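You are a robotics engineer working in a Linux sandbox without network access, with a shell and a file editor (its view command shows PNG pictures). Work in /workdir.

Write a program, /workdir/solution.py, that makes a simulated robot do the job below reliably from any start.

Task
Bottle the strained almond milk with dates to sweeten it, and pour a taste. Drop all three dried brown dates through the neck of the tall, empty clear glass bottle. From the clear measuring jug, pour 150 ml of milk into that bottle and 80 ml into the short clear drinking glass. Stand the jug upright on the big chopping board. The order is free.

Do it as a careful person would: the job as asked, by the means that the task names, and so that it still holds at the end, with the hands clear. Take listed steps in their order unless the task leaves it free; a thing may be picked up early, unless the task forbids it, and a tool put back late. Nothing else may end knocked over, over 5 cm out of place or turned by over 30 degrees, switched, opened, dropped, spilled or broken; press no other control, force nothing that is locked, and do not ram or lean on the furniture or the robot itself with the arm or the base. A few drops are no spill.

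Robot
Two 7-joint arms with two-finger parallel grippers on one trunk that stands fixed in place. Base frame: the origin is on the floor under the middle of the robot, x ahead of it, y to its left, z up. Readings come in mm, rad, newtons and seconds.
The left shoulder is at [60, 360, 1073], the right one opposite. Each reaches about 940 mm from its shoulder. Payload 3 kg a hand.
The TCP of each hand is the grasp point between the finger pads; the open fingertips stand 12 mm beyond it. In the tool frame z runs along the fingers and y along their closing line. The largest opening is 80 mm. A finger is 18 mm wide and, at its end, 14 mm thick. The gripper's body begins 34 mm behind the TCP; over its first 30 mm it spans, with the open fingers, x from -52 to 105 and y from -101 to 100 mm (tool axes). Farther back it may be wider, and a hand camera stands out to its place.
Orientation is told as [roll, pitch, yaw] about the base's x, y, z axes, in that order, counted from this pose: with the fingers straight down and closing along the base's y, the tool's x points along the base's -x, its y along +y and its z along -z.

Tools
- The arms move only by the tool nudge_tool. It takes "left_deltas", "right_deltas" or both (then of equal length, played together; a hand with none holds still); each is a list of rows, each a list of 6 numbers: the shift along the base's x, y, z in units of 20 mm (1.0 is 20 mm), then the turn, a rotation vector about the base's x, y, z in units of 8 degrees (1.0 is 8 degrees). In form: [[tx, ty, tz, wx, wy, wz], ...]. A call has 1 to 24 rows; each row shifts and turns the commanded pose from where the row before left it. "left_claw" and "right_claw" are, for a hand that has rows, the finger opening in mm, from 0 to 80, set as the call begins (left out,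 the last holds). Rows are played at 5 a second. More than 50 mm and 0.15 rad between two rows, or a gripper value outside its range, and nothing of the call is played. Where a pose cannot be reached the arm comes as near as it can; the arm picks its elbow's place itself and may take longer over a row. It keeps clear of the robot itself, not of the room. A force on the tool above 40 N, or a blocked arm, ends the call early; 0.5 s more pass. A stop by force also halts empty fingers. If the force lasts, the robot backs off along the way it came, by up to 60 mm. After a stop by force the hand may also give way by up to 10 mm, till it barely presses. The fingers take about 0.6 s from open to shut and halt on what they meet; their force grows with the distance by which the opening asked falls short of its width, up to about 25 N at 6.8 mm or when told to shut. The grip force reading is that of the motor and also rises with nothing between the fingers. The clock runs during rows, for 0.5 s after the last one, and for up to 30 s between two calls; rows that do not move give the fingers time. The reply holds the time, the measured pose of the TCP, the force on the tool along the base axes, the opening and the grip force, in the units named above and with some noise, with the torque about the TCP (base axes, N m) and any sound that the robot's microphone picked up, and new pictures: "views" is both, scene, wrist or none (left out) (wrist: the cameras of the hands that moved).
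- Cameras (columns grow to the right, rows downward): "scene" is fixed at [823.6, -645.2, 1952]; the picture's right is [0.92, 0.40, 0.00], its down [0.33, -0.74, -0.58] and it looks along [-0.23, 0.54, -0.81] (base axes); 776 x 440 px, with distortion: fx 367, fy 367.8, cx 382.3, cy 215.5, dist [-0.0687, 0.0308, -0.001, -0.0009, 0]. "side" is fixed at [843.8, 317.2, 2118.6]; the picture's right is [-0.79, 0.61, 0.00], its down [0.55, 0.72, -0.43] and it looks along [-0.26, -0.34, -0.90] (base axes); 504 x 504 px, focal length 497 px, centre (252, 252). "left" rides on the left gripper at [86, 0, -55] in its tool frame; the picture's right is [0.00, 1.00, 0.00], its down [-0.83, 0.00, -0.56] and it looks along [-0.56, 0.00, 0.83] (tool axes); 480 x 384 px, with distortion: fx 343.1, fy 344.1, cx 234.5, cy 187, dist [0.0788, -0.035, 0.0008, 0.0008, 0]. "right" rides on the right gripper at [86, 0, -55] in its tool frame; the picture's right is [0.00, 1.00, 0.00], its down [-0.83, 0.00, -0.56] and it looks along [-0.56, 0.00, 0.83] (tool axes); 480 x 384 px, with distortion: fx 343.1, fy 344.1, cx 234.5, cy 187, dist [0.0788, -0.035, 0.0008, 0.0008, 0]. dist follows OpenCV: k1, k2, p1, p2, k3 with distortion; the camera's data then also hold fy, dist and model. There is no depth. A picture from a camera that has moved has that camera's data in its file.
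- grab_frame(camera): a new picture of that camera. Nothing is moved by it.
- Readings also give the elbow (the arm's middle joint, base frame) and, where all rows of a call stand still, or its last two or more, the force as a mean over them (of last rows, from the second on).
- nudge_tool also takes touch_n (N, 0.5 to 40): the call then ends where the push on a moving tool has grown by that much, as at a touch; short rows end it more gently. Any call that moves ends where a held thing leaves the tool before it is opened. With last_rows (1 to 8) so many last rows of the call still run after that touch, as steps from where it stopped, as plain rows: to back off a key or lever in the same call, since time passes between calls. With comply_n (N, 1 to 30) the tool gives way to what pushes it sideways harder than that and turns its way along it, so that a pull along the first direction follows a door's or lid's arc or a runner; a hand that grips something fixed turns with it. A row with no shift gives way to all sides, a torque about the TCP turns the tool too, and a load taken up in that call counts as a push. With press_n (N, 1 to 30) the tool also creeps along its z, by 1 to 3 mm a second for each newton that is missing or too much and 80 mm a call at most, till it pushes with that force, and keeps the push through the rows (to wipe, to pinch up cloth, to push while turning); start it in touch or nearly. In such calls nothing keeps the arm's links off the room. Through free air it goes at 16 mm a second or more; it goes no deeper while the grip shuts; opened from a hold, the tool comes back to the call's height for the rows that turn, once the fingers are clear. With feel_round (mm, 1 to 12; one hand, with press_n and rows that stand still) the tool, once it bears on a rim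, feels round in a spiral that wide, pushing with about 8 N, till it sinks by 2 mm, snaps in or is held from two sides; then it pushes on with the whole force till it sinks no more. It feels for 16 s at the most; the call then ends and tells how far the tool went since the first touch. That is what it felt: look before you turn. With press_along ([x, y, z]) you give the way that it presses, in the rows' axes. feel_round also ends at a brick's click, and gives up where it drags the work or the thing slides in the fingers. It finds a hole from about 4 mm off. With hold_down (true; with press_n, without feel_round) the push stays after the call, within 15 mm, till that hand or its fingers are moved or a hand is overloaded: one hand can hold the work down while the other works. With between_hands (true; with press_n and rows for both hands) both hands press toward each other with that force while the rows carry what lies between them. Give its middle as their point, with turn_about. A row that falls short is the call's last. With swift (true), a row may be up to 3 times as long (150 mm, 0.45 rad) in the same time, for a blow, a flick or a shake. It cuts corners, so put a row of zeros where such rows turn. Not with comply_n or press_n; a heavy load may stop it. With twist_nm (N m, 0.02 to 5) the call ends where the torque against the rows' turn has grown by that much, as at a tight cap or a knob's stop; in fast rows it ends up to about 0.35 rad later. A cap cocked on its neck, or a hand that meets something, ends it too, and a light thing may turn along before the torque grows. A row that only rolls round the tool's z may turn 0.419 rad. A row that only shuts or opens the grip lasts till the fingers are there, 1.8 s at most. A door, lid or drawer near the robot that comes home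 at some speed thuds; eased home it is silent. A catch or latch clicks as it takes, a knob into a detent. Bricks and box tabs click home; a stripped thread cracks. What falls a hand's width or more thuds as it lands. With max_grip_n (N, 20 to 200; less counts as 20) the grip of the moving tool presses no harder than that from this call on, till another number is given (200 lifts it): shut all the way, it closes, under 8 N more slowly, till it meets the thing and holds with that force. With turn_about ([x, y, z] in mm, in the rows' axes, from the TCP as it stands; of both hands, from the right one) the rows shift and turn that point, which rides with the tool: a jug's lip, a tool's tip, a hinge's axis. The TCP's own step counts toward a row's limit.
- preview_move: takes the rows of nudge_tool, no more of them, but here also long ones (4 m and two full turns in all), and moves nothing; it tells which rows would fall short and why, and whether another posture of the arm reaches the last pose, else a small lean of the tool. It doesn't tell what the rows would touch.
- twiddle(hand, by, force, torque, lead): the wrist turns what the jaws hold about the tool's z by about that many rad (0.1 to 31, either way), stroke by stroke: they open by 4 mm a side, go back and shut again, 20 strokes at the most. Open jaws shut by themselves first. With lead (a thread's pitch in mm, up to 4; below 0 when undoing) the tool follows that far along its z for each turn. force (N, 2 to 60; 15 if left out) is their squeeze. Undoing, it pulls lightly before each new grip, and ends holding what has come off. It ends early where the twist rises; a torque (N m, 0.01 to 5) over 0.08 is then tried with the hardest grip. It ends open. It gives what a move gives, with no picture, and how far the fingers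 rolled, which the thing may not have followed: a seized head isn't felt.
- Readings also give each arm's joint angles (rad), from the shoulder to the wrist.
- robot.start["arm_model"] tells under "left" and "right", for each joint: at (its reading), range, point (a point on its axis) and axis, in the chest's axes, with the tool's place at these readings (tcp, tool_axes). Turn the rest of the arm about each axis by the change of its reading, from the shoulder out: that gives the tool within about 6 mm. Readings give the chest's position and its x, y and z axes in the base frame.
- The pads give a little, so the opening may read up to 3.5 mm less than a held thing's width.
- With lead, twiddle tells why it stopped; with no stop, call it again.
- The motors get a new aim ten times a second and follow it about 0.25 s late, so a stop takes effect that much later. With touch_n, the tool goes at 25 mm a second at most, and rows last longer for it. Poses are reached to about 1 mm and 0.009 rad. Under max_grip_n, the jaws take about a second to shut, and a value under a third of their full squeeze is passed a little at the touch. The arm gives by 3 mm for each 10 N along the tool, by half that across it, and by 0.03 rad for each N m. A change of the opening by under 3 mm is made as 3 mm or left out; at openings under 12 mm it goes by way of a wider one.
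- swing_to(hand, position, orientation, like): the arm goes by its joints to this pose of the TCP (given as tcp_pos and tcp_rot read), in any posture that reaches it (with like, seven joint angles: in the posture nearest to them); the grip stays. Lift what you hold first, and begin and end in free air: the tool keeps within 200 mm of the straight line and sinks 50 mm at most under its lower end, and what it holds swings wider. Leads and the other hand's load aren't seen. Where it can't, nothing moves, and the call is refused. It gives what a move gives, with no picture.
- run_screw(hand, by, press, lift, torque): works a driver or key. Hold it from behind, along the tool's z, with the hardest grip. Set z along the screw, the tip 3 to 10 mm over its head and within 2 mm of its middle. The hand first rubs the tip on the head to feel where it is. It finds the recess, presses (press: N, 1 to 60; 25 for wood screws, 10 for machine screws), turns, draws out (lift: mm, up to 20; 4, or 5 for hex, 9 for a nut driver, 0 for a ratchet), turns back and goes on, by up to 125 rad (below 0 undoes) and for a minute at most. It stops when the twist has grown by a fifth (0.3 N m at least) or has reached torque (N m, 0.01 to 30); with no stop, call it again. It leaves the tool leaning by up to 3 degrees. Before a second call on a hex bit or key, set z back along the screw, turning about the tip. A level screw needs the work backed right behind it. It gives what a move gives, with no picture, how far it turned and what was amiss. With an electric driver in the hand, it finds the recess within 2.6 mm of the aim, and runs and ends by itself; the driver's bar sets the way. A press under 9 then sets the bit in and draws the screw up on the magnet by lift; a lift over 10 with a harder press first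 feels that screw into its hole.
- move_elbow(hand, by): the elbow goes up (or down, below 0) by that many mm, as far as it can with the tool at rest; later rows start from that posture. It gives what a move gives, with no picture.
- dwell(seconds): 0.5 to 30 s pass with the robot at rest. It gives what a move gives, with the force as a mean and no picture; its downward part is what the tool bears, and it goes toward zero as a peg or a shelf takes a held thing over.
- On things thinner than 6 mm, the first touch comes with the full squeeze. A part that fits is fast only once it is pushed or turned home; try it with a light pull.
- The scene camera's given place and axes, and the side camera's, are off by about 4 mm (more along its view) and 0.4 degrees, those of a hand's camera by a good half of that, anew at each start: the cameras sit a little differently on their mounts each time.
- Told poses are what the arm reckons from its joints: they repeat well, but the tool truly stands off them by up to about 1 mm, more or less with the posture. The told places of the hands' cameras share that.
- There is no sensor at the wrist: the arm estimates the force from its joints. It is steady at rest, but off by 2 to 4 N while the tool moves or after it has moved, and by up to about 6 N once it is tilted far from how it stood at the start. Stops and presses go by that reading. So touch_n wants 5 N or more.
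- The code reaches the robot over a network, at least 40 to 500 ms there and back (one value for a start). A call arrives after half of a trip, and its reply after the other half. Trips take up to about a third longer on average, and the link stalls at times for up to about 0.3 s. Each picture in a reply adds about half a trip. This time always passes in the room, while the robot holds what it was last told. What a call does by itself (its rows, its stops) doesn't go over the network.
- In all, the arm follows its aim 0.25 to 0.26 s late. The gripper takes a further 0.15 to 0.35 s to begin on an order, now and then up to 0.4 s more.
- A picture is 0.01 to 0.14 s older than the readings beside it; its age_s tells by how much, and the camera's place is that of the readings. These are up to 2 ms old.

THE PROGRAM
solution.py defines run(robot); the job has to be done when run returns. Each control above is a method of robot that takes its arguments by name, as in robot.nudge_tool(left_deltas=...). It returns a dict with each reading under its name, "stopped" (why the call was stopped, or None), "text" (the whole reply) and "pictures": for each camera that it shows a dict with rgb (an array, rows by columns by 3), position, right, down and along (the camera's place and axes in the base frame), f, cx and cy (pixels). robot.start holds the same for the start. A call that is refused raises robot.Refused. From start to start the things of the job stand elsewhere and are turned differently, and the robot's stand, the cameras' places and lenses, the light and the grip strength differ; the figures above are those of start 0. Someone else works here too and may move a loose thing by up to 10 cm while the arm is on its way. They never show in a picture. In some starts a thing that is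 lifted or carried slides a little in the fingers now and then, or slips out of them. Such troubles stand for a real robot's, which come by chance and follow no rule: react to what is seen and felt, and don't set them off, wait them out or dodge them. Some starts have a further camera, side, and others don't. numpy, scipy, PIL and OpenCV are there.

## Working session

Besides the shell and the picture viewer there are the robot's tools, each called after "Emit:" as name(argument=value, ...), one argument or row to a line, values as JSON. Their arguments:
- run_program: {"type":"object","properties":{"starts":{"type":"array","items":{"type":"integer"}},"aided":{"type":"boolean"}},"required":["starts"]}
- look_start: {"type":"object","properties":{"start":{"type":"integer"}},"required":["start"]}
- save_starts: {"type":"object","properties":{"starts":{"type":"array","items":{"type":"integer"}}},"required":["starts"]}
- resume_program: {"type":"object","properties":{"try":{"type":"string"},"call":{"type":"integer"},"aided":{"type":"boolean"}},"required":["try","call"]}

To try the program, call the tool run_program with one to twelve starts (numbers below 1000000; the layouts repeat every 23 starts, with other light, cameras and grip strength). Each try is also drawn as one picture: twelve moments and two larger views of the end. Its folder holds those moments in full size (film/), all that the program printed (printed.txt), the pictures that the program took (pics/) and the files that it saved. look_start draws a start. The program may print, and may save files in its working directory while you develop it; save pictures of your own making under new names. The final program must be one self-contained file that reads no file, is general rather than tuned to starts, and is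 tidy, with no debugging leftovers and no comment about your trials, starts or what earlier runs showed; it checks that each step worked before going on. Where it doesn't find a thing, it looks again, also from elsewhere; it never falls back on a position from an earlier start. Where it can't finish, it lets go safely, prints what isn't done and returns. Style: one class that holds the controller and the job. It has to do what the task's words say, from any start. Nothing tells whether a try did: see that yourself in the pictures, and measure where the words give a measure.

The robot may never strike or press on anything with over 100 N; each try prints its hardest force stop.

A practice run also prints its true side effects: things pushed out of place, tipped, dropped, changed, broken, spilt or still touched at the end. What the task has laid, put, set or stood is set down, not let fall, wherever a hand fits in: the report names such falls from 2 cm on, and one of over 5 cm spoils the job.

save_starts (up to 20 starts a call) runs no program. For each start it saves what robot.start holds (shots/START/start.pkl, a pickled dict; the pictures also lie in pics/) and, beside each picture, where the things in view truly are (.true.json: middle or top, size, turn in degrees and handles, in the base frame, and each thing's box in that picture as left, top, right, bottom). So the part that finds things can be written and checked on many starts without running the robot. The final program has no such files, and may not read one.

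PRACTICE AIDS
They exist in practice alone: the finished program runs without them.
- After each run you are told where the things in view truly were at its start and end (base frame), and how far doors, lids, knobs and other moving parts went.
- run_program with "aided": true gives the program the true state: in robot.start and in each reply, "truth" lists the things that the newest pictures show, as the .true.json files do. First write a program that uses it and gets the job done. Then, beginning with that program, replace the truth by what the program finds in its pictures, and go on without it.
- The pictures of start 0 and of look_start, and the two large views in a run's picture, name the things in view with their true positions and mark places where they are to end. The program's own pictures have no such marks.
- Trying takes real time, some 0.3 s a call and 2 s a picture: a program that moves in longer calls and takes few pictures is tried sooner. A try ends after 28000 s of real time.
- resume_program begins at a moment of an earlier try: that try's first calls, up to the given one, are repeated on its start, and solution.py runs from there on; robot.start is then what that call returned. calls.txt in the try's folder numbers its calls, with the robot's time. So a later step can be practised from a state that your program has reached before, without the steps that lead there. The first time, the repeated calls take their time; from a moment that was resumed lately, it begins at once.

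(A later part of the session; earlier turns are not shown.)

View /workdir/dev/v.png

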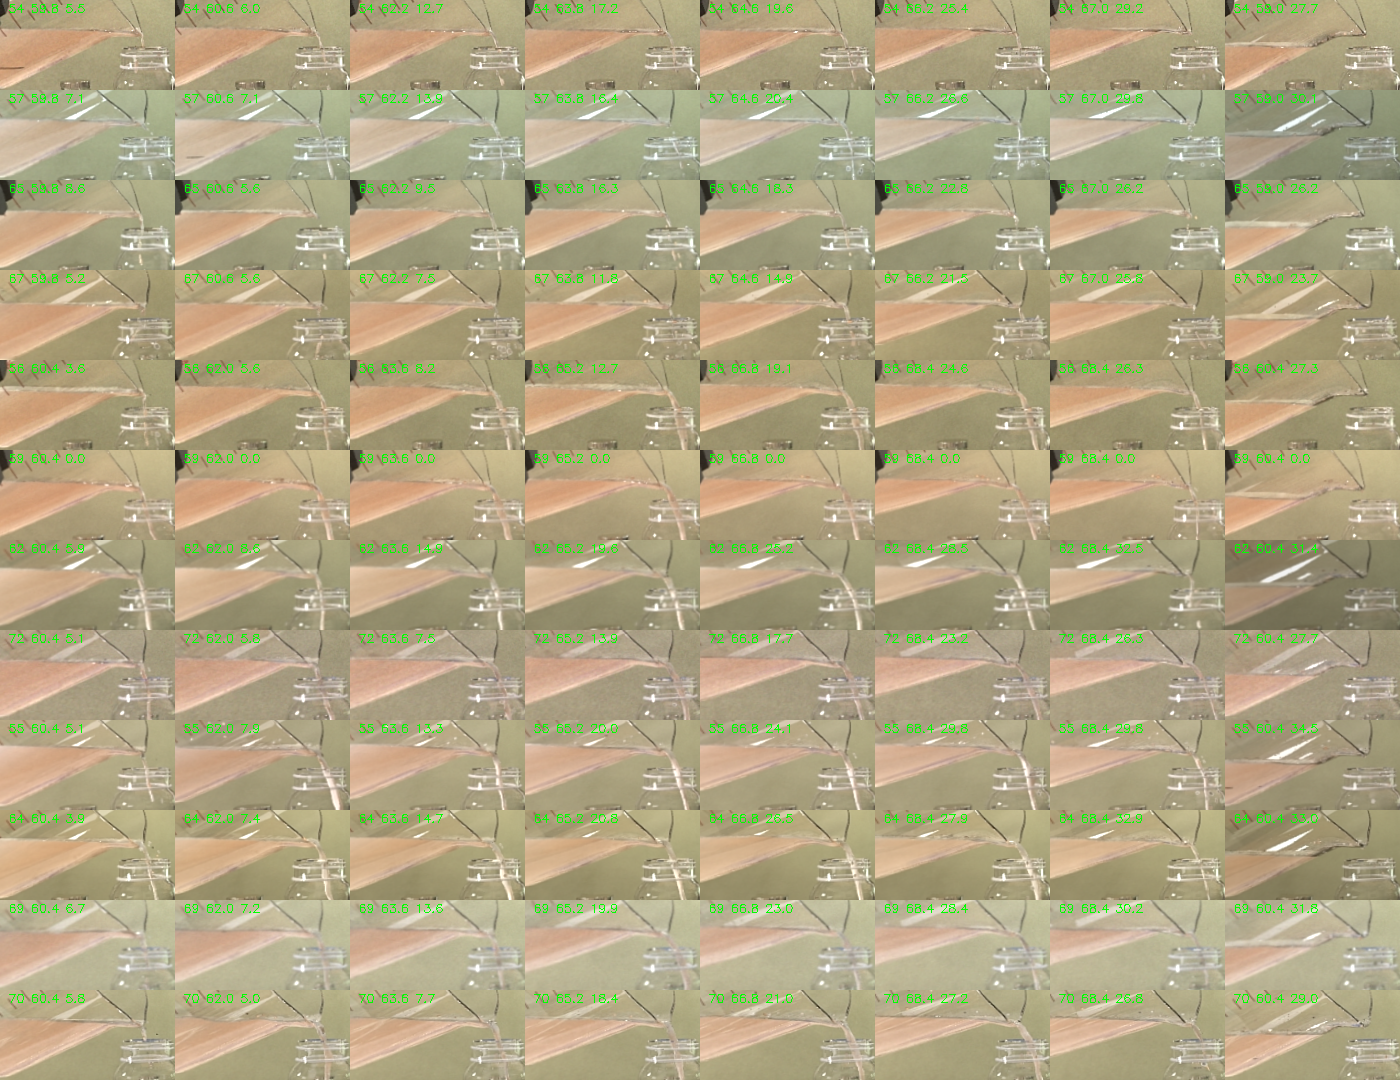

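```bash
cd /workdir; ls dev dev/src dev/hooks; wc -l dev/src/*.py
```

```text
dev:
build.py
cam.py
crop.py
data.py
env.py
fake.py
fakeall.sh
hooks
lib.py
m_left0.png
m_left1.png
m_scene0.png
m_scene1.png
m_scene2.png
m_scene3.png
mont.py
mont2.py
plan1.py
pours.py
seq.py
seq2.py
seq3.py
spout.py
src
t1.py
t10.py
t11.py
t12.py
t13.py
t14.py
t15.py
t16.py
t17.py
t18.py
t19.py
t2.py
t20.py
t21.py
t21b.py
t22.py
t23.py
t3.py
t4.py
t5.py
t6.py
t7.py
t8.py
t9.py
tab.py
tab2.py
v.png
v2.png
view.py

dev/hooks:
cal.py
exp20.py
exp_date.py
exp_date2.py
exp_job.py
exp_slip.py
exp_slosh.py
log.py
m1.py
m2.py
m3.py
stub.py
stub2.py
trace.py

dev/src:
a1_head.py
b_geom.py
c_vision.py
d_find.py
e_motion.py
f_look.py
g_dates.py
h_jug.py
   67 dev/src/a1_head.py
  138 dev/src/b_geom.py
   75 dev/src/c_vision.py
  236 dev/src/d_find.py
  189 dev/src/e_motion.py
  179 dev/src/f_look.py
  130 dev/src/g_dates.py
  395 dev/src/h_jug.py
 1409 total
```

```bash
cd /workdir/dev; cat src/a1_head.py src/b_geom.py src/c_vision.py
```

```text
"""Bottles almond milk with dates, pours a taste and stands the jug on the chopping board.

Lengths are in mm, angles in degrees (joints in rad), volumes in ml. Poses are 4 x 4 matrices in
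the base frame, and most helpers take whole stacks of them.
"""
from types import SimpleNamespace

import cv2
import numpy as np
from scipy import ndimage
from scipy.spatial.transform import Rotation

HANDS = ("left", "right")
OTHER = {"left": "right", "right": "left"}

# The job.
DATES = 3
AMOUNTS = {"bottle": 150.0, "glass": 80.0}

# Heights of the workplace. Small utensils stay under LOW, everything but the bottle under HIGH.
TABLE, BOARD, LOW, HIGH, TALLEST = 900.0, 920.0, 968.0, 1075.0, 1160.0
BOARD_SIZE = np.array([440.0, 560.0])
MAP_ORIGIN, MAP_STEP, MAP_SHAPE = np.array([240.0, -600.0]), 2.0, (450, 600)

# A lying date's middle is this high.
DATE_MIDDLE = 8.0

# The jug's frame stands on the middle of its base, with x toward the spout. It is carried by the
# top of its HANDLE, and turned by a PINCH on its sloping wall.
SPOUT = np.array([70.0, 0.0, 142.0])
HANDLE = np.array([-69.5, 0.0, 131.0])
PINCH, WALL_SLOPE = np.array([57.2, 0.0, 128.0]), 4.6

# Upright cylinders (radius, height) that enclose each tall thing.
HULL = {
    "bottle": [(45, 190), (35, 210), (25, 236)],
    "glass": [(36, 109)],
    "jug": [(68, 145)],
    "funnel": [(68, 72), (42, 100), (24, 128)],
}

# Edges that the clear vessels show: rings (radius, height, points on it), walls (radius, height), the handle (x, z).
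RINGS = {"bottle": [(38, 2, 28), (24, 218, 14), (24, 230, 18)], "glass": [(31, 1, 16), (34, 109, 32)],
         "jug": [(50, 3, 12)]}
WALLS = {"bottle": [(43, 8), (43, 130), (39, 150), (29, 175), (30, 200)], "glass": [(31, 6), (35.3, 104)],
         "jug": [(50.3, 8), (59.3, 140)]}
HANDLE_LINE = np.array([(-63, 132), (-80, 133), (-92, 126), (-97, 110), (-97, 80), (-96, 45)], float)

# Where the milk stands: inner radius and height of the floor; and ml for each mm of depth, ml at no depth.
INSIDE = {"bottle": (40.0, 10.0), "glass": (28.5, 10.0)}
GAUGE = {"bottle": (5.1, -10.0), "glass": (2.6, 0.0)}

# The spout travels at the height CARRY. It arrives at FIRST_TILT, and pours OVER a mouth and SHORT of its middle.
CARRY, FIRST_TILT, OVER = 1185.0, 42.0, 14.0
SHORT = {"bottle": 6.0, "glass": 10.0}

# The watching camera faces this height on the vessel, from one of these dips and distances.
WATCH = {"bottle": (150, (16, 24), (370, 410, 460)), "glass": (90, (23, 30), (340, 390, 450))}

# Balls (x, y, z, radius) in the tool's frame that enclose the hand, its camera and the wrist.
HAND_BALLS = np.array(
    [(0, y, z, 24) for y in (-80, -40, 0, 40, 80) for z in (-57, -92)]
    + [(-38, 0, -70, 22), (89, 0, -60, 21), (52, 0, -88, 18), (0, 0, -140, 62), (0, 0, -210, 62)], float)
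FINGER_BALLS = np.array([(0, y, -8, 18) for y in (-42, 0, 42)], float)

# Three corners of a finger pad's back in the tool's frame, with the fingers shut.
PAD = np.array([(10.2, 8.5, 9.3), (10.2, 8.5, -5.3), (-3.5, 8.5, -5.3)])


# ---------------------------------------------------------------------------------- geometry

def pose(xyz=(0, 0, 0), yaw=0.0, pitch=0.0, roll=0.0):
    """A shift, then turns about z, the new y and the new x."""
    xyz = np.asarray(xyz, float)
    shape = np.broadcast_shapes(xyz.shape[:-1], np.shape(yaw), np.shape(pitch), np.shape(roll))
    angles = np.stack([np.broadcast_to(a, shape) for a in (yaw, pitch, roll)], -1).reshape(-1, 3)
    result = np.zeros(shape + (4, 4))
    result[..., :3, :3] = Rotation.from_euler("ZYX", angles, degrees=True).as_matrix().reshape(shape + (3, 3))
    result[..., :3, 3] = xyz
    result[..., 3, 3] = 1
    return result


DOWN = np.diag([-1.0, 1, -1, 1])
CAMERA = pose((86, 0, -55), pitch=-34.26)


def tool(xyz, heading, dip, roll=0.0):
    """Fingers pointing along a heading, dip degrees under the level, with the camera below or behind."""
    return pose(xyz, heading, 0, roll) @ pose(pitch=np.asarray(dip) - 90.0) @ DOWN


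def viewpoint(target, heading, dip, distance):
    """The tool pose at which the hand's camera faces a target."""
    back = np.multiply.outer(distance, [0, 0, -1.0])
    return tool(target, heading, dip) @ pose(back) @ np.linalg.inv(CAMERA)


def place(frame, points):
    """Points (n, 3) of a frame, or of a stack of frames, in the outer frame."""
    return points @ np.swapaxes(frame[..., :3, :3], -1, -2) + frame[..., None, :3, 3]


def shifted(frame, shift):
    """The same orientation, moved along the base axes."""
    return pose(shift) @ frame


def along(heading, length=1.0, z=0.0):
    """A vector with the given level length and height."""
    angle = np.radians(heading)
    return np.stack(np.broadcast_arrays(length * np.cos(angle), length * np.sin(angle), z), -1).astype(float)


def bearing(vector):
    return np.degrees(np.arctan2(vector[..., 1], vector[..., 0]))


def wrap(angle):
    return (angle + 180.0) % 360.0 - 180.0


def grid(*axes):
    """Every combination of the values, as one flat array for each argument."""
    return [a.ravel() for a in np.meshgrid(*[np.asarray(a, float) for a in axes], indexing="ij")]


def difference(start, end):
    """The shift and the rotation vector (rad) that lead from one pose to another."""
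    turn = end[..., :3, :3] @ np.swapaxes(start[..., :3, :3], -1, -2)
    vector = Rotation.from_matrix(turn.reshape(-1, 3, 3)).as_rotvec().reshape(turn.shape[:-1])
    return end[..., :3, 3] - start[..., :3, 3], vector


def angles_of(frame):
    """Roll, pitch and yaw (rad) of a pose."""
    yaw = np.arctan2(frame[1, 0], frame[0, 0])
    rest = pose(yaw=-np.degrees(yaw)) @ frame
    return np.array([np.arctan2(-rest[1, 2], rest[1, 1]), np.arctan2(-rest[2, 0], rest[0, 0]), yaw])


def between(keys, count):
    """Straight steps through key values (..., key, value), count of them from each key to the next."""
    share = (np.arange(1, count + 1) / count)[:, None]
    steps = keys[..., :-1, None, :] + share * np.diff(keys, axis=-2)[..., None, :]
    return np.concatenate([keys[..., :1, :], steps.reshape(keys.shape[:-2] + (-1, keys.shape[-1]))], -2)


def jug_poses(keys):
    """Jug poses from rows of: the spout's x, y and z, the heading and the tilt."""
    return pose(keys[..., :3], keys[..., 3], keys[..., 4]) @ pose(-SPOUT)


JUG_SKIN = np.vstack([along(np.arange(0, 360, 30), 48 + z / 12, z) for z in (0, 48, 96, 144)]
                     + [SPOUT, (-101, 0, 30), (-101, 0, 85)])


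def arm_of(start, hand):
    """The joints of one arm as screw axes in the base frame."""
    model, chest = start["arm_model"][hand], np.array(start["chest position"])
    axes = np.array(model["axis"]) / np.linalg.norm(model["axis"], axis=1, keepdims=True)
    tcp = pose(chest + model["tcp"])
    tcp[:3, :3] = Rotation.from_matrix(np.transpose(model["tool_axes"])).as_matrix()
    low, high = np.transpose(model["range"])
    return SimpleNamespace(at=np.array(model["at"]), low=low, high=high, points=chest + model["point"], axes=axes,
                           cross=np.cross(np.eye(3), axes[:, None]), tcp=tcp, shoulder=chest + model["point"][1])


def forward(arm, joints):
    """The tool's pose, and a point on and the direction of each joint's axis."""
    shape = joints.shape[:-1]
    turn, shift = np.broadcast_to(np.eye(3), shape + (3, 3)), np.zeros(shape + (3,))
    points, axes = [], []
    for i, cross in enumerate(arm.cross):
        points.append(turn @ arm.points[i] + shift)
        axes.append(turn @ arm.axes[i])
        angle = (joints[..., i] - arm.at[i])[..., None, None]
        turn = turn @ (np.eye(3) + np.sin(angle) * cross + (1 - np.cos(angle)) * (cross @ cross))
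        shift = points[-1] - turn @ arm.points[i]
    frame = pose(shift)
    frame[..., :3, :3] = turn
    return frame @ arm.tcp, np.stack(points, -2), np.stack(axes, -2)


def inverse(arm, target, joints, rounds):
    """Damped least squares from the given joints; also tells which targets were reached."""
    for _ in range(rounds):
        frame, points, axes = forward(arm, joints)
        shift, turn = difference(frame, target)
        error = np.concatenate([shift / 300, turn], -1)
        jacobian = np.concatenate([np.cross(axes, frame[:, None, :3, 3] - points) / 300, axes], -1)
        normal = np.swapaxes(jacobian, 1, 2) @ jacobian + 0.002 * np.eye(6)
        step = (jacobian @ np.linalg.solve(normal, error[..., None]))[..., 0]
        step /= np.maximum(1, np.abs(step).max(1, keepdims=True) / 0.6)
        joints = np.clip(joints + step, arm.low + 0.06, arm.high - 0.06)
    return joints, np.linalg.norm(error, axis=1) < 0.008


def arm_balls(arm, joints, carried):
    """Centres and radii of balls that enclose the arm (the first seven) and the hand's balls."""
    frame, points, _ = forward(arm, joints)
    shoulder, upper, elbow, wrist = (points[..., i, :] for i in (1, 2, 3, 4))
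    links = [0.4 * shoulder + 0.6 * upper, upper] + [elbow + s * (wrist - elbow) for s in (0, 0.25, 0.5, 0.75, 1)]
    centres = np.concatenate([np.stack(links, -2), place(frame, carried[:, :3])], -2)
    return centres, np.r_[65, 70, 75, 65, 65, 80, 80, carried[:, 3]]


# ---------------------------------------------------------------------------------- pictures

def view_of(picture, mount=(0, 0, 0)):
    """A picture with its camera, which sits off its told place by mount (in its own axes).

    Its edges tell, for each pixel, the doubled direction of the gradient and how clear that is.
    """
    axes = np.array([picture["right"], picture["down"], picture["along"]], float)
    image = np.asarray(picture["rgb"], np.float32)[..., :3]
    smooth = cv2.GaussianBlur(np.sqrt(image + 25), (0, 0), 0.7)
    across, down = (cv2.Sobel(smooth, -1, *order) for order in ((1, 0), (0, 1)))
    tensor = np.dstack([(across ** 2 - down ** 2).sum(2), 2 * (across * down).sum(2), (across ** 2 + down ** 2).sum(2)])
    tensor = cv2.GaussianBlur(tensor, (0, 0), 0.9)
    edges = tensor[..., :2] / (tensor[..., 2:] + 4 * np.percentile(tensor[..., 2], 35) + 0.15)
    return SimpleNamespace(image=image, edges={0: edges}, axes=axes, eye=picture["position"] + np.dot(mount, axes),
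                           focal=(picture["f"], picture.get("fy", picture["f"])),
                           centre=(picture["cx"], picture["cy"]), dist=picture.get("dist", [0] * 5))


def project(view, points):
    """The pixels (column, row) of points; what is behind the camera lands outside the picture."""
    x, y, z = np.moveaxis(((points - view.eye) @ view.axes.T).astype(np.float32), -1, 0)
    z = np.maximum(z, 1e-3)
    x, y = np.clip(x / z, -9, 9), np.clip(y / z, -9, 9)
    k1, k2, p1, p2, k3 = map(float, view.dist)
    square = np.minimum(x * x + y * y, 1.6)
    gain = 1 + square * (k1 + square * (k2 + square * k3)) + 2 * (p1 * y + p2 * x)
    return ((x * gain + p2 * square) * float(view.focal[0]) + float(view.centre[0]),
            (y * gain + p1 * square) * float(view.focal[1]) + float(view.centre[1]))


def sample(view, points, image=None):
    """What a picture shows at a table (rows, columns, 3) of points; zero outside it."""
    return cv2.remap(view.image if image is None else image, *project(view, points), cv2.INTER_LINEAR)


def edge_match(view, points, tangents, blur=0):
    """For a table of points, how well the picture's edges run along the tangents, from -1 to 1."""
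    if blur not in view.edges:
        view.edges[blur] = cv2.GaussianBlur(view.edges[0], (0, 0), blur)
    (column, row), (column2, row2) = project(view, points), project(view, points + tangents)
    dx, dy = column2 - column, row2 - row
    edges = cv2.remap(view.edges[blur], column, row, cv2.INTER_LINEAR)
    return (edges[..., 0] * (dy * dy - dx * dx) - 2 * edges[..., 1] * dx * dy) / (dx * dx + dy * dy + 1e-6)


def climb(score, start, steps, rounds=5):
    """The values near start with the highest score, by ever finer grids; and that score."""
    best, steps = np.array(start, float), np.array(steps, float)
    offsets = np.transpose(grid(*[[0, -1, 1, -2, 2]] * len(best)))
    for _ in range(rounds):
        trials = best + offsets * steps
        scores = score(trials)
        best, steps = trials[scores.argmax()], steps / 2
    return best, scores.max()


def mount_of(view, hand_pose, width):
    """Where a hand's camera truly sits, from the lines at which the dark pads meet the light fingers."""
    share = np.linspace(0.1, 0.9, 12)[:, None]
    line = np.vstack([PAD[1] + share * (end - PAD[1]) for end in (PAD[0], PAD[2])]) + (0, width / 2, 0)
    light = cv2.GaussianBlur(np.log(view.image.mean(2) + 15), (0, 0), 1.0)

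    def contrast(mounts, reach):
        total = 0
        for side in (1, -1):
            for step in (1, -1):
                points = place(hand_pose, (line + (0, step * reach, 0)) * (1, side, 1))
                total = total + step * sample(view, points - (mounts @ view.axes)[:, None], light)
        return np.minimum(total, 1.6).mean(1) if reach > 0.5 else total.mean(1)

    trials = np.transpose(grid(*[np.arange(-7, 7.1, 1.0)] * 2, np.arange(-10, 10.1, 2.0)))
    return climb(lambda mounts: contrast(mounts, 0.35), trials[contrast(trials, 0.9).argmax()], (0.5, 0.5, 1))
```

```bash
cd /workdir/dev; cat src/h_jug.py
```

```text
    # ------------------------------------------------------------------------------ taking the jug

    def mouth(self, name):
        return self.things[name] + (0, 0, HULL[name][-1][1])

    def standing_jug(self):
        return pose(self.things["jug"], self.jug_heading)

    def approach(self, hand, grasp):
        """Ways from over the jug down to the grasps: a high pose, a close one and the grasp."""
        close = grasp @ pose((0, 0, -45))
        top = shifted(close, along(bearing(self.arms[hand].shoulder - close[..., :3, 3]), 15, 60))
        return np.stack([top, close, grasp], -3)

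    def take_jug(self, hands):
        """Gets the jug by its handle into one of the hands, turning it first where the handle is out of reach."""
        grips = tool(HANDLE, 0, [75, 80, 70])
        for _ in range(10):
            self.locate("jug")
            for hand in hands:
                self.rise(hand)
                paths = self.approach(hand, self.standing_jug() @ grips)
                lifted = shifted(paths[:, 2:], along(bearing(self.arms[hand].shoulder - self.things["jug"]), 20, 110))
                ranking = self.plan(hand, np.concatenate([paths, lifted], 1), [0, 0.5, 0.3], tries=16,
                                    floor=LOW, ignore=["jug"], other=False)
                if ranking:
                    break
            else:
                self.turn_jug(self.nearest_hands(self.things["jug"])[0])
                continue
            self.make_way(OTHER[hand], ranking[0][2])
            index = self.enter(hand, paths, ranking)
            if index is not None and self.grasp_jug(hand, grips[index], 56, (18, 26)) and self.lift_jug():
                return True
        return False

    def grasp_jug(self, hand, grip, opening, widths):
        """From the high pose, looks at the jug once more, goes down and shuts the fingers on it."""
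        if self.width(hand) < 75:
            self.fingers(hand, 80)
        if not self.confirm("jug", self.photo(hand)):
            return False
        path = self.approach(hand, self.standing_jug() @ grip)
        if self.follow(hand, path[1], **{hand + "_claw": opening}) and self.follow(hand, path[2], touch_n=12):
            if widths[0] < self.fingers(hand, 0, max_grip_n=200) < widths[1]:
                self.holder, self.grip = hand, grip
                return True
        self.let_go(hand, opening)
        return False

    def let_go(self, hand, opening):
        """Opens the fingers, draws the hand back from the jug and sees where that stands now."""
        self.fingers(hand, opening)
        self.holder = None
        self.follow(hand, self.approach(hand, self.aim[hand])[1::-1], speed=60)
        self.fingers(hand, 80)
        self.confirm("jug", self.photo(hand))

    def release_jug(self, opening):
        """Lets go of the jug where it has come to stand."""
        standing = self.aim[self.holder] @ np.linalg.inv(self.grip)
        self.note("jug", np.r_[standing[:2, 3], self.ground(standing[:3, 3])], bearing(standing[:3, 0]))
        self.let_go(self.holder, opening)

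    def lift_jug(self):
        """Raises the jug clear of the low things; where it slips out, the hand lets go."""
        hand = self.holder
        inward = bearing(self.arms[hand].shoulder - self.things["jug"])
        lifted = shifted(self.aim[hand], [(0, 0, 30), along(inward, 15, LOW + 25 - self.things["jug"][2])])
        if self.follow(hand, lifted[0], speed=25) and self.follow(hand, lifted[1], speed=50) and self.holds_jug():
            return True
        if self.holds_jug():
            self.follow(hand, self.standing_jug() @ self.grip, touch_n=8)
        self.let_go(hand, 56)
        return False

    def holds_jug(self):
        return self.holder is not None and self.width(self.holder) > 16

    def turn_jug(self, hand):
        """Pinches the jug's wall and turns the jug just off the table, so that its handle comes nearer."""
        jug, shoulder = self.things["jug"], self.arms[hand].shoulder
        inward = bearing(shoulder - jug)
        draw = self.random
        count = 1200
        side = draw.choice([-1, 1], count)
        grips = (pose(yaw=draw.choice([-1, 1], count) * draw.uniform(30, 140, count))
                 @ tool(PINCH, 90 * side, draw.uniform(58, 122, count), WALL_SLOPE * side))
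        shift = along(inward + draw.uniform(-40, 40, count), draw.choice([0, 0, 40, 80], count), 0)
        turn = wrap(inward + 180 + draw.uniform(-100, 100, count) - self.jug_heading)
        share = np.linspace(0, 1, 7)
        moves = pose(jug + (0, 0, 6) + share[:, None] * shift[:, None], self.jug_heading + share * turn[:, None])
        wrist = (moves[:, -1] @ tool(HANDLE, 0, 75) @ pose((0, 0, -210)))[:, :3, 3]
        costs = (np.maximum(np.linalg.norm(wrist - shoulder, axis=1) - 715, 0) / 12 + np.abs(turn) / 150
                 + np.linalg.norm(shift, axis=1) / 50 + 6 * (1 + grips[:, 2, 2]))
        skin = place(moves, JUG_SKIN)
        for name, thing in self.things.items():
            if name != "jug":
                gap = np.linalg.norm(skin[..., :2] - thing[:2], axis=-1).min(2) - HULL[name][0][0]
                costs += 100 * (gap[:, 1:].min(1) < np.minimum(gap[:, 0], 15))
        paths = np.concatenate([self.approach(hand, self.standing_jug() @ grips), moves @ grips[:, None]], 1)
        self.retire(OTHER[hand])
        ranking = self.plan(hand, paths, costs, tries=2, floor=LOW, ignore=["jug"])
        index = self.enter(hand, paths, [entry for entry in ranking if entry[0] < 100])
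        if index is None or not self.grasp_jug(hand, grips[index], 36, (0.5, 12)):
            return
        way = self.standing_jug() @ np.linalg.inv(pose(jug, bearing(moves[index, 0, :3, 0]))) @ moves[index] @ self.grip
        if self.follow(hand, way, speed=40, spin=20):
            self.follow(hand, shifted(way[-1], (0, 0, -6)), touch_n=10)
        self.release_jug(36)

    # ------------------------------------------------------------------------------ carrying it

    def jug_key(self):
        """The held jug as: its spout's x, y and z, its heading and its tilt."""
        jug = self.aim[self.holder] @ np.linalg.inv(self.grip)
        tilt = np.degrees(np.arctan2(-jug[2, 0], jug[2, 2]))
        return np.r_[place(jug, SPOUT[None])[0], bearing(jug[:3, 1]) - 90, tilt]

    def plan_carry(self, ends, costs, floor=LOW):
        """Ranks ways of the held jug to the first of each row of keys and on through the others.

        Returns (cost, keys from here on, joints along them), the best first.
        """
        here, shoulder = self.jug_key(), self.arms[self.holder].shoulder
        index, winding, side, lean = grid(range(len(ends)), [-360, 0, 360], [0, -140, 140], [0.5, 1.2])
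        index = index.astype(int)
        turn = wrap(ends[index, 0, 3] - here[3]) + winding
        index, turn, side, lean = (values[np.abs(turn) < 290] for values in (index, turn, side, lean))
        ends = ends[index]
        ends[..., 3] = (here[3] + turn)[:, None]
        up = here.copy()
        if here[4] < 20:
            inward = shoulder - here[:3]
            up[:3] += along(bearing(inward), 20 * (np.linalg.norm(inward) > 600), max(CARRY - here[2], 0))
        via = (up + ends[:, 0]) / 2
        via[:, :3] += along(bearing(ends[:, 0] - up) + 90, side)
        via[:, 2], via[:, 4] = np.maximum(via[:, 2], CARRY), np.minimum(via[:, 4] * lean, FIRST_TILT)
        keys = np.concatenate([np.stack(np.broadcast_arrays(here, up, via), 1), ends], 1)
        steps = np.concatenate([keys[:, 1:2], between(keys[:, 1:4], 7)[:, 1:], between(keys[:, 3:], 2)[:, 1:]], 1)
        ranking = self.plan(self.holder, jug_poses(steps) @ self.grip, costs[index] + np.abs(side) / 300,
                            floor=floor, other=False)
        return [(cost, keys[i], joints) for cost, i, joints in ranking]

    def reachable(self, keys):
        """Asks the robot whether it can lead the held jug through the keys."""
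        poses = jug_poses(between(keys, 24 // (len(keys) - 1))) @ self.grip
        shift, turn = difference(poses[:-1], poses[1:])
        rows = np.c_[shift / 20, np.degrees(turn) / 8].tolist()
        return "fall short" not in self.robot.preview_move(**{self.holder + "_deltas": rows})["text"]

    def carry(self, keys, speed=100.0, spin=25.0, **options):
        """Leads the held jug from where it is through the keys."""
        keys = np.vstack([self.jug_key(), keys])
        keys[0, 3] = keys[1, 3] + wrap(keys[0, 3] - keys[1, 3])
        way = [key for a, b in zip(keys, keys[1:])
               for key in between(np.array([a, b]), int(np.abs(b - a)[3:].max() / 10) + 1)[1:]]
        return self.follow(self.holder, jug_poses(np.array(way)) @ self.grip, speed, spin, **options)

    def stand_jug(self, taker, aside):
        """Sets the jug on a free part of the board; with a taker, so that this hand can take its handle."""
        hand = self.holder
        spots, headings, costs = self.standing_places(hand, taker, self.bare_board(aside))
        if not len(spots):
            return False
        ends = np.zeros((len(spots), 3, 5))
        ends[..., :3] = (spots + along(headings, SPOUT[0], SPOUT[2]))[:, None]
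        ends[:, 0, 2], ends[:, 1, 2] = CARRY, LOW + 20 + SPOUT[2]
        ends[..., 3] = headings[:, None]
        for _, keys, joints in self.plan_carry(ends, costs, BOARD - 20)[:8]:
            self.make_way(OTHER[hand], joints)
            if not self.reachable(keys):
                continue
            if not self.carry(np.vstack([keys[1:-1], keys[-1] + (0, 0, 15, 0, 0)])):
                return False
            self.carry(keys[-1] - (0, 0, 2, 0, 0), speed=12, touch_n=7)
            self.release_jug(56)
            return True
        return False

    def bare_board(self, aside):
        """The cells of the map at which the free hand sees the board with nothing on it."""
        cells = map_points(BOARD)
        view = self.look_at(OTHER[self.holder], self.board[:3, 3], (68, 58, 48), (480, 540), aside=aside)
        if view is None:
            return np.zeros(MAP_SHAPE, bool)
        bare = ndimage.median_filter(wooden(view, 0.28) > 0, 7) & (self.ground(cells) == BOARD)
        for name in AMOUNTS:
            bare &= np.linalg.norm(cells[..., :2] - self.things[name][:2], axis=-1) > HULL[name][0][0]
        return bare

    def standing_places(self, hand, taker, bare):
        """Places and headings of the jug on the bare board, and their costs."""
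        clear = ndimage.distance_transform_edt(bare) * MAP_STEP
        cells = np.argwhere(clear > 72)
        cells = cells[self.random.integers(len(cells), size=1500)] if len(cells) else cells
        spots = np.c_[MAP_ORIGIN + MAP_STEP * cells, np.full(len(cells), BOARD)]
        headings = self.random.uniform(-180, 180, len(spots))
        costs = np.maximum(110 - clear[tuple(cells.T)], 0) / 20 + np.linalg.norm(spots - self.board[:3, 3], axis=1) / 100
        for user in {hand, taker or hand}:
            wrist = (pose(spots, headings) @ tool(HANDLE, 0, 75) @ pose((0, 0, -210)))[:, :3, 3]
            costs += np.maximum(np.linalg.norm(wrist - self.arms[user].shoulder, axis=1) - 700, 0) / 15
        for offset in (0, -100, -170):
            apart = np.linalg.norm((spots + along(headings, offset) - self.things["bottle"])[:, :2], axis=1)
            costs += np.maximum(150 - apart, 0) / 20
        for date in self.dates:
            for offset, needed in ((0, 190), (-85, 140)):
                apart = np.linalg.norm((spots + along(headings, offset) - date[:3])[:, :2], axis=1)
                costs += np.maximum(needed - apart, 0) / 8
        best = np.argsort(costs + self.random.uniform(0, 1.5, len(costs)))[:90]
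        return spots[best], headings[best], costs[best]

    # ------------------------------------------------------------------------------ pouring

    def pour_key(self, name, heading, tilt):
        """The jug with its spout over a vessel, and its belly clear of the low things."""
        belly = SPOUT[2] * np.cos(np.radians(tilt)) - 22 * np.sin(np.radians(tilt))
        x, y, z = self.mouth(name) + along(heading, -SHORT[name], OVER)
        return np.array([x, y, max(z, LOW + 10 + belly), heading, tilt])

    def waiting_key(self, name, heading):
        """The jug beside a vessel, ready to come over it."""
        x, y, z = self.mouth(name) + along(heading, -45, 28)
        return np.array([x, y, max(z, CARRY - 50), heading, FIRST_TILT - 2])

    def in_sight(self, name, watching, busy):
        """Whether the pouring arm leaves the view of a vessel's foot and mouth free, and the jug that of its foot."""
        eye = (watching @ CAMERA)[:3, 3]
        points = between(np.array([self.things[name] + (0, 0, 25), eye, self.mouth(name)]), 12)
        belly = np.c_[place(np.linalg.inv(self.grip), np.array([[0, 0, 40.0]])), 70]
        centres, radii = arm_balls(self.arms[self.holder], busy, np.vstack([HAND_BALLS, belly]))
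        gaps = np.linalg.norm(centres[..., None, :] - points, axis=-1) - radii[:, None]
        return min(gaps[:, :-1].min(), gaps[:, -1, :12].min()) > 15

    def bring_jug(self, name):
        """Brings the jug up to a vessel, with the other hand watching from the side.

        Returns the jug's heading and the watcher's first picture, or None where this hand can't pour there.
        """
        watcher = OTHER[self.holder]
        self.confirm(name, self.look_at(watcher, self.mouth(name) - (0, 0, 70), (58, 45, 32), (320, 400, 480), name))
        headings = np.arange(0, 360, 15.0)
        ends = [[self.waiting_key(name, heading)] + [self.pour_key(name, heading, tilt) for tilt in (self.dry_tilt, 82)]
                for heading in headings]
        height, dips, distances = WATCH[name]
        across = np.r_[25:180:15, -25:-180:-15]
        options = {}
        for cost, keys, joints in self.plan_carry(np.array(ends), np.zeros(len(headings))):
            heading = keys[-1, 3]
            if heading not in options and len(options) < 8:
                paths, ranking = self.viewpoints(watcher, self.things[name] + (0, 0, height), dips, distances, name,
                                                 heading + across, ((np.abs(across) - 95) / 45) ** 2, other=False)
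                ranking = [entry for entry in ranking[:100] if self.gap_along(watcher, entry[2][0], joints[-5:]) > 30
                           and self.in_sight(name, paths[entry[1], 0], joints[-5:])]
                options[heading] = (cost + (ranking[0][0] if ranking else np.inf), keys, joints, paths, ranking)
        for cost, keys, joints, paths, ranking in sorted(options.values(), key=lambda option: option[0]):
            self.make_way(watcher, joints)
            if ranking and self.reachable(keys):
                view = self.look_from(watcher, paths, ranking) if self.carry(keys[1:4]) else None
                return None if view is None else (keys[-1, 3], view)
        return None

    def refit_jug(self, watching):
        """Sees whether the jug has slid in the fingers, and if both cameras agree, takes that into the grip."""
        jug = self.aim[self.holder] @ np.linalg.inv(self.grip)
        for second_look in (False, True):
            views = [watching] + [self.photo(hand) for hand in HANDS if second_look]
            change, fit = find_held_jug(views, jug)
            if fit < 0.15 * len(views) or (abs(change[2]) < 2.2 and np.linalg.norm(change[:2]) < 4.5):
                return
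        self.grip = np.linalg.inv(slid(change[None])[0]) @ self.grip

    def pour(self, name, heading, view):
        """Tilts the jug by small steps until the watcher sees the vessel's amount in it.

        How much milk stands above the spout's lip can't be seen, so many guesses of it run alongside,
        and the one that explains the latest depths best sets the next step.
        """
        watcher, goal, (rate, offset) = OTHER[self.holder], AMOUNTS[name], GAUGE[name]
        tilt = self.dry_tilt
        if not self.confirm(name, view):
            return
        self.refit_jug(view)
        if not self.carry(self.pour_key(name, heading, tilt), speed=60, spin=12):
            return
        view = self.photo(watcher)
        if not self.confirm(name, view):
            return
        empty = walls_of(view, name, self.things[name])
        excess = np.arange(10.0, -500, -1)
        poured, misfit = np.zeros((2, len(excess)))
        best, calm, held = 0, 0, capacity(self.jug_key()[4])
        for _ in range(70):
            lack = goal - poured[best]
            calm = calm + 1 if lack < (4.5 if calm else 2.5) else 0
            if calm > 4 or tilt > 86:
                break
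            wanted = -80 if calm else min(lack + 6, 35)
            more = min(wanted - excess[best], 22 + max(held - 400, 0) / 3)
            step = max(more / max(capacity(tilt) - capacity(tilt + 1), 8), -8)
            tilt += step
            began = self.state["time_s"]
            if not self.carry(self.pour_key(name, heading, tilt), speed=30, spin=8 if step < -1 else 2.5):
                break
            self.state = self.robot.dwell(seconds=0.5)
            view = self.photo(watcher)
            if not calm:
                self.refit_jug(view)
            before, held = held, capacity(self.jug_key()[4])
            for _ in range(4):
                excess += (before - held) / 4
                left = drained(excess, (self.state["time_s"] - began) / 4)
                poured, excess = poured + excess - left, left
            depths = np.maximum((poured - offset) / rate, 3)
            depth = milk_depth(walls_of(view, name, self.things[name]), empty, name, depths[best] + 20)
            misfit = 0.65 * misfit + np.minimum(np.abs(depths - max(depth, 3)), 5)
            best = misfit.argmin()
            self.poured[name] = poured[best]
        self.dry_tilt = min(tilt, self.jug_key()[4])
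        self.carry(self.pour_key(name, heading, self.dry_tilt - 10), spin=12)

    # ------------------------------------------------------------------------------ the whole job

    def serve_milk(self):
        """Pours both amounts and stands the jug on the board, where the other hand takes over if it has to."""
        hands = self.nearest_hands(self.things["jug"])
        for _ in range(3):
            if not self.take_jug(hands):
                raise RuntimeError("the jug can't be taken by its handle")
            for name in [*AMOUNTS] * 2:
                if self.holds_jug() and name not in self.poured:
                    self.locate(name)
                    watched = self.bring_jug(name)
                    if watched and self.holds_jug():
                        self.pour(name, *watched)
                        if self.holds_jug():
                            self.carry(self.waiting_key(name, watched[0]))
            finished = len(self.poured) == len(AMOUNTS)
            taker = None if finished else OTHER[self.holder]
            self.put_jug_down(taker)
            self.locate("jug")
            self.stood = self.things["jug"][2] == BOARD
            if finished and self.stood:
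                return
            hands = [taker] if taker else self.nearest_hands(self.things["jug"])

    def put_jug_down(self, taker=None):
        """Empties the hand: the jug goes on the board, else back to where it was taken from."""
        for aside in (0, 40, -40):
            if self.holds_jug() and self.stand_jug(taker, aside):
                return
        if self.holds_jug():
            home = np.r_[place(self.standing_jug(), SPOUT[None])[0], self.jug_heading, 0]
            ends = np.array([[np.r_[home[:2], CARRY, home[3:]], home + (0, 0, 15, 0, 0)]])
            for _, keys, joints in self.plan_carry(ends, np.zeros(1), TABLE - 20)[:1]:
                self.make_way(OTHER[self.holder], joints)
                if self.carry(keys[1:]):
                    self.carry(keys[-1] - (0, 0, 17, 0, 0), speed=12, touch_n=7)
                    return self.release_jug(56)
            if self.holds_jug():
                raise RuntimeError("there is no way to set the jug down")
        self.fingers(self.holder, 80)
        self.holder = None
        self.lost.add("jug")

    def clear_hands(self):
        if self.holder:
            self.put_jug_down()
        for hand in HANDS:
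            self.retire(hand)

    def run(self):
        for steps in ((self.survey, self.bottle_dates, self.serve_milk), (self.clear_hands,)):
            try:
                for step in steps:
                    step()
            except (RuntimeError, self.robot.Refused) as trouble:
                print("Trouble:", trouble)
        self.report()

    def report(self):
        missing = [f"{DATES - self.dropped} of the dates not seen to arrive in the bottle"] * (self.dropped < DATES)
        missing += [f"{self.poured.get(name, 0):.0f} ml in the {name}, not {goal:.0f}"
                    for name, goal in AMOUNTS.items() if abs(self.poured.get(name, 0) - goal) > 0.1 * goal]
        missing += ["the jug is not standing on the board"] * (not self.stood)
        if missing:
            print("Not done:", "; ".join(missing))
        else:
            print("Done: the dates and about {bottle:.0f} ml are in the bottle, about {glass:.0f} ml in the glass,"
                  " and the jug stands on the board.".format(**self.poured))


def run(robot):
    Job(robot).run()
```

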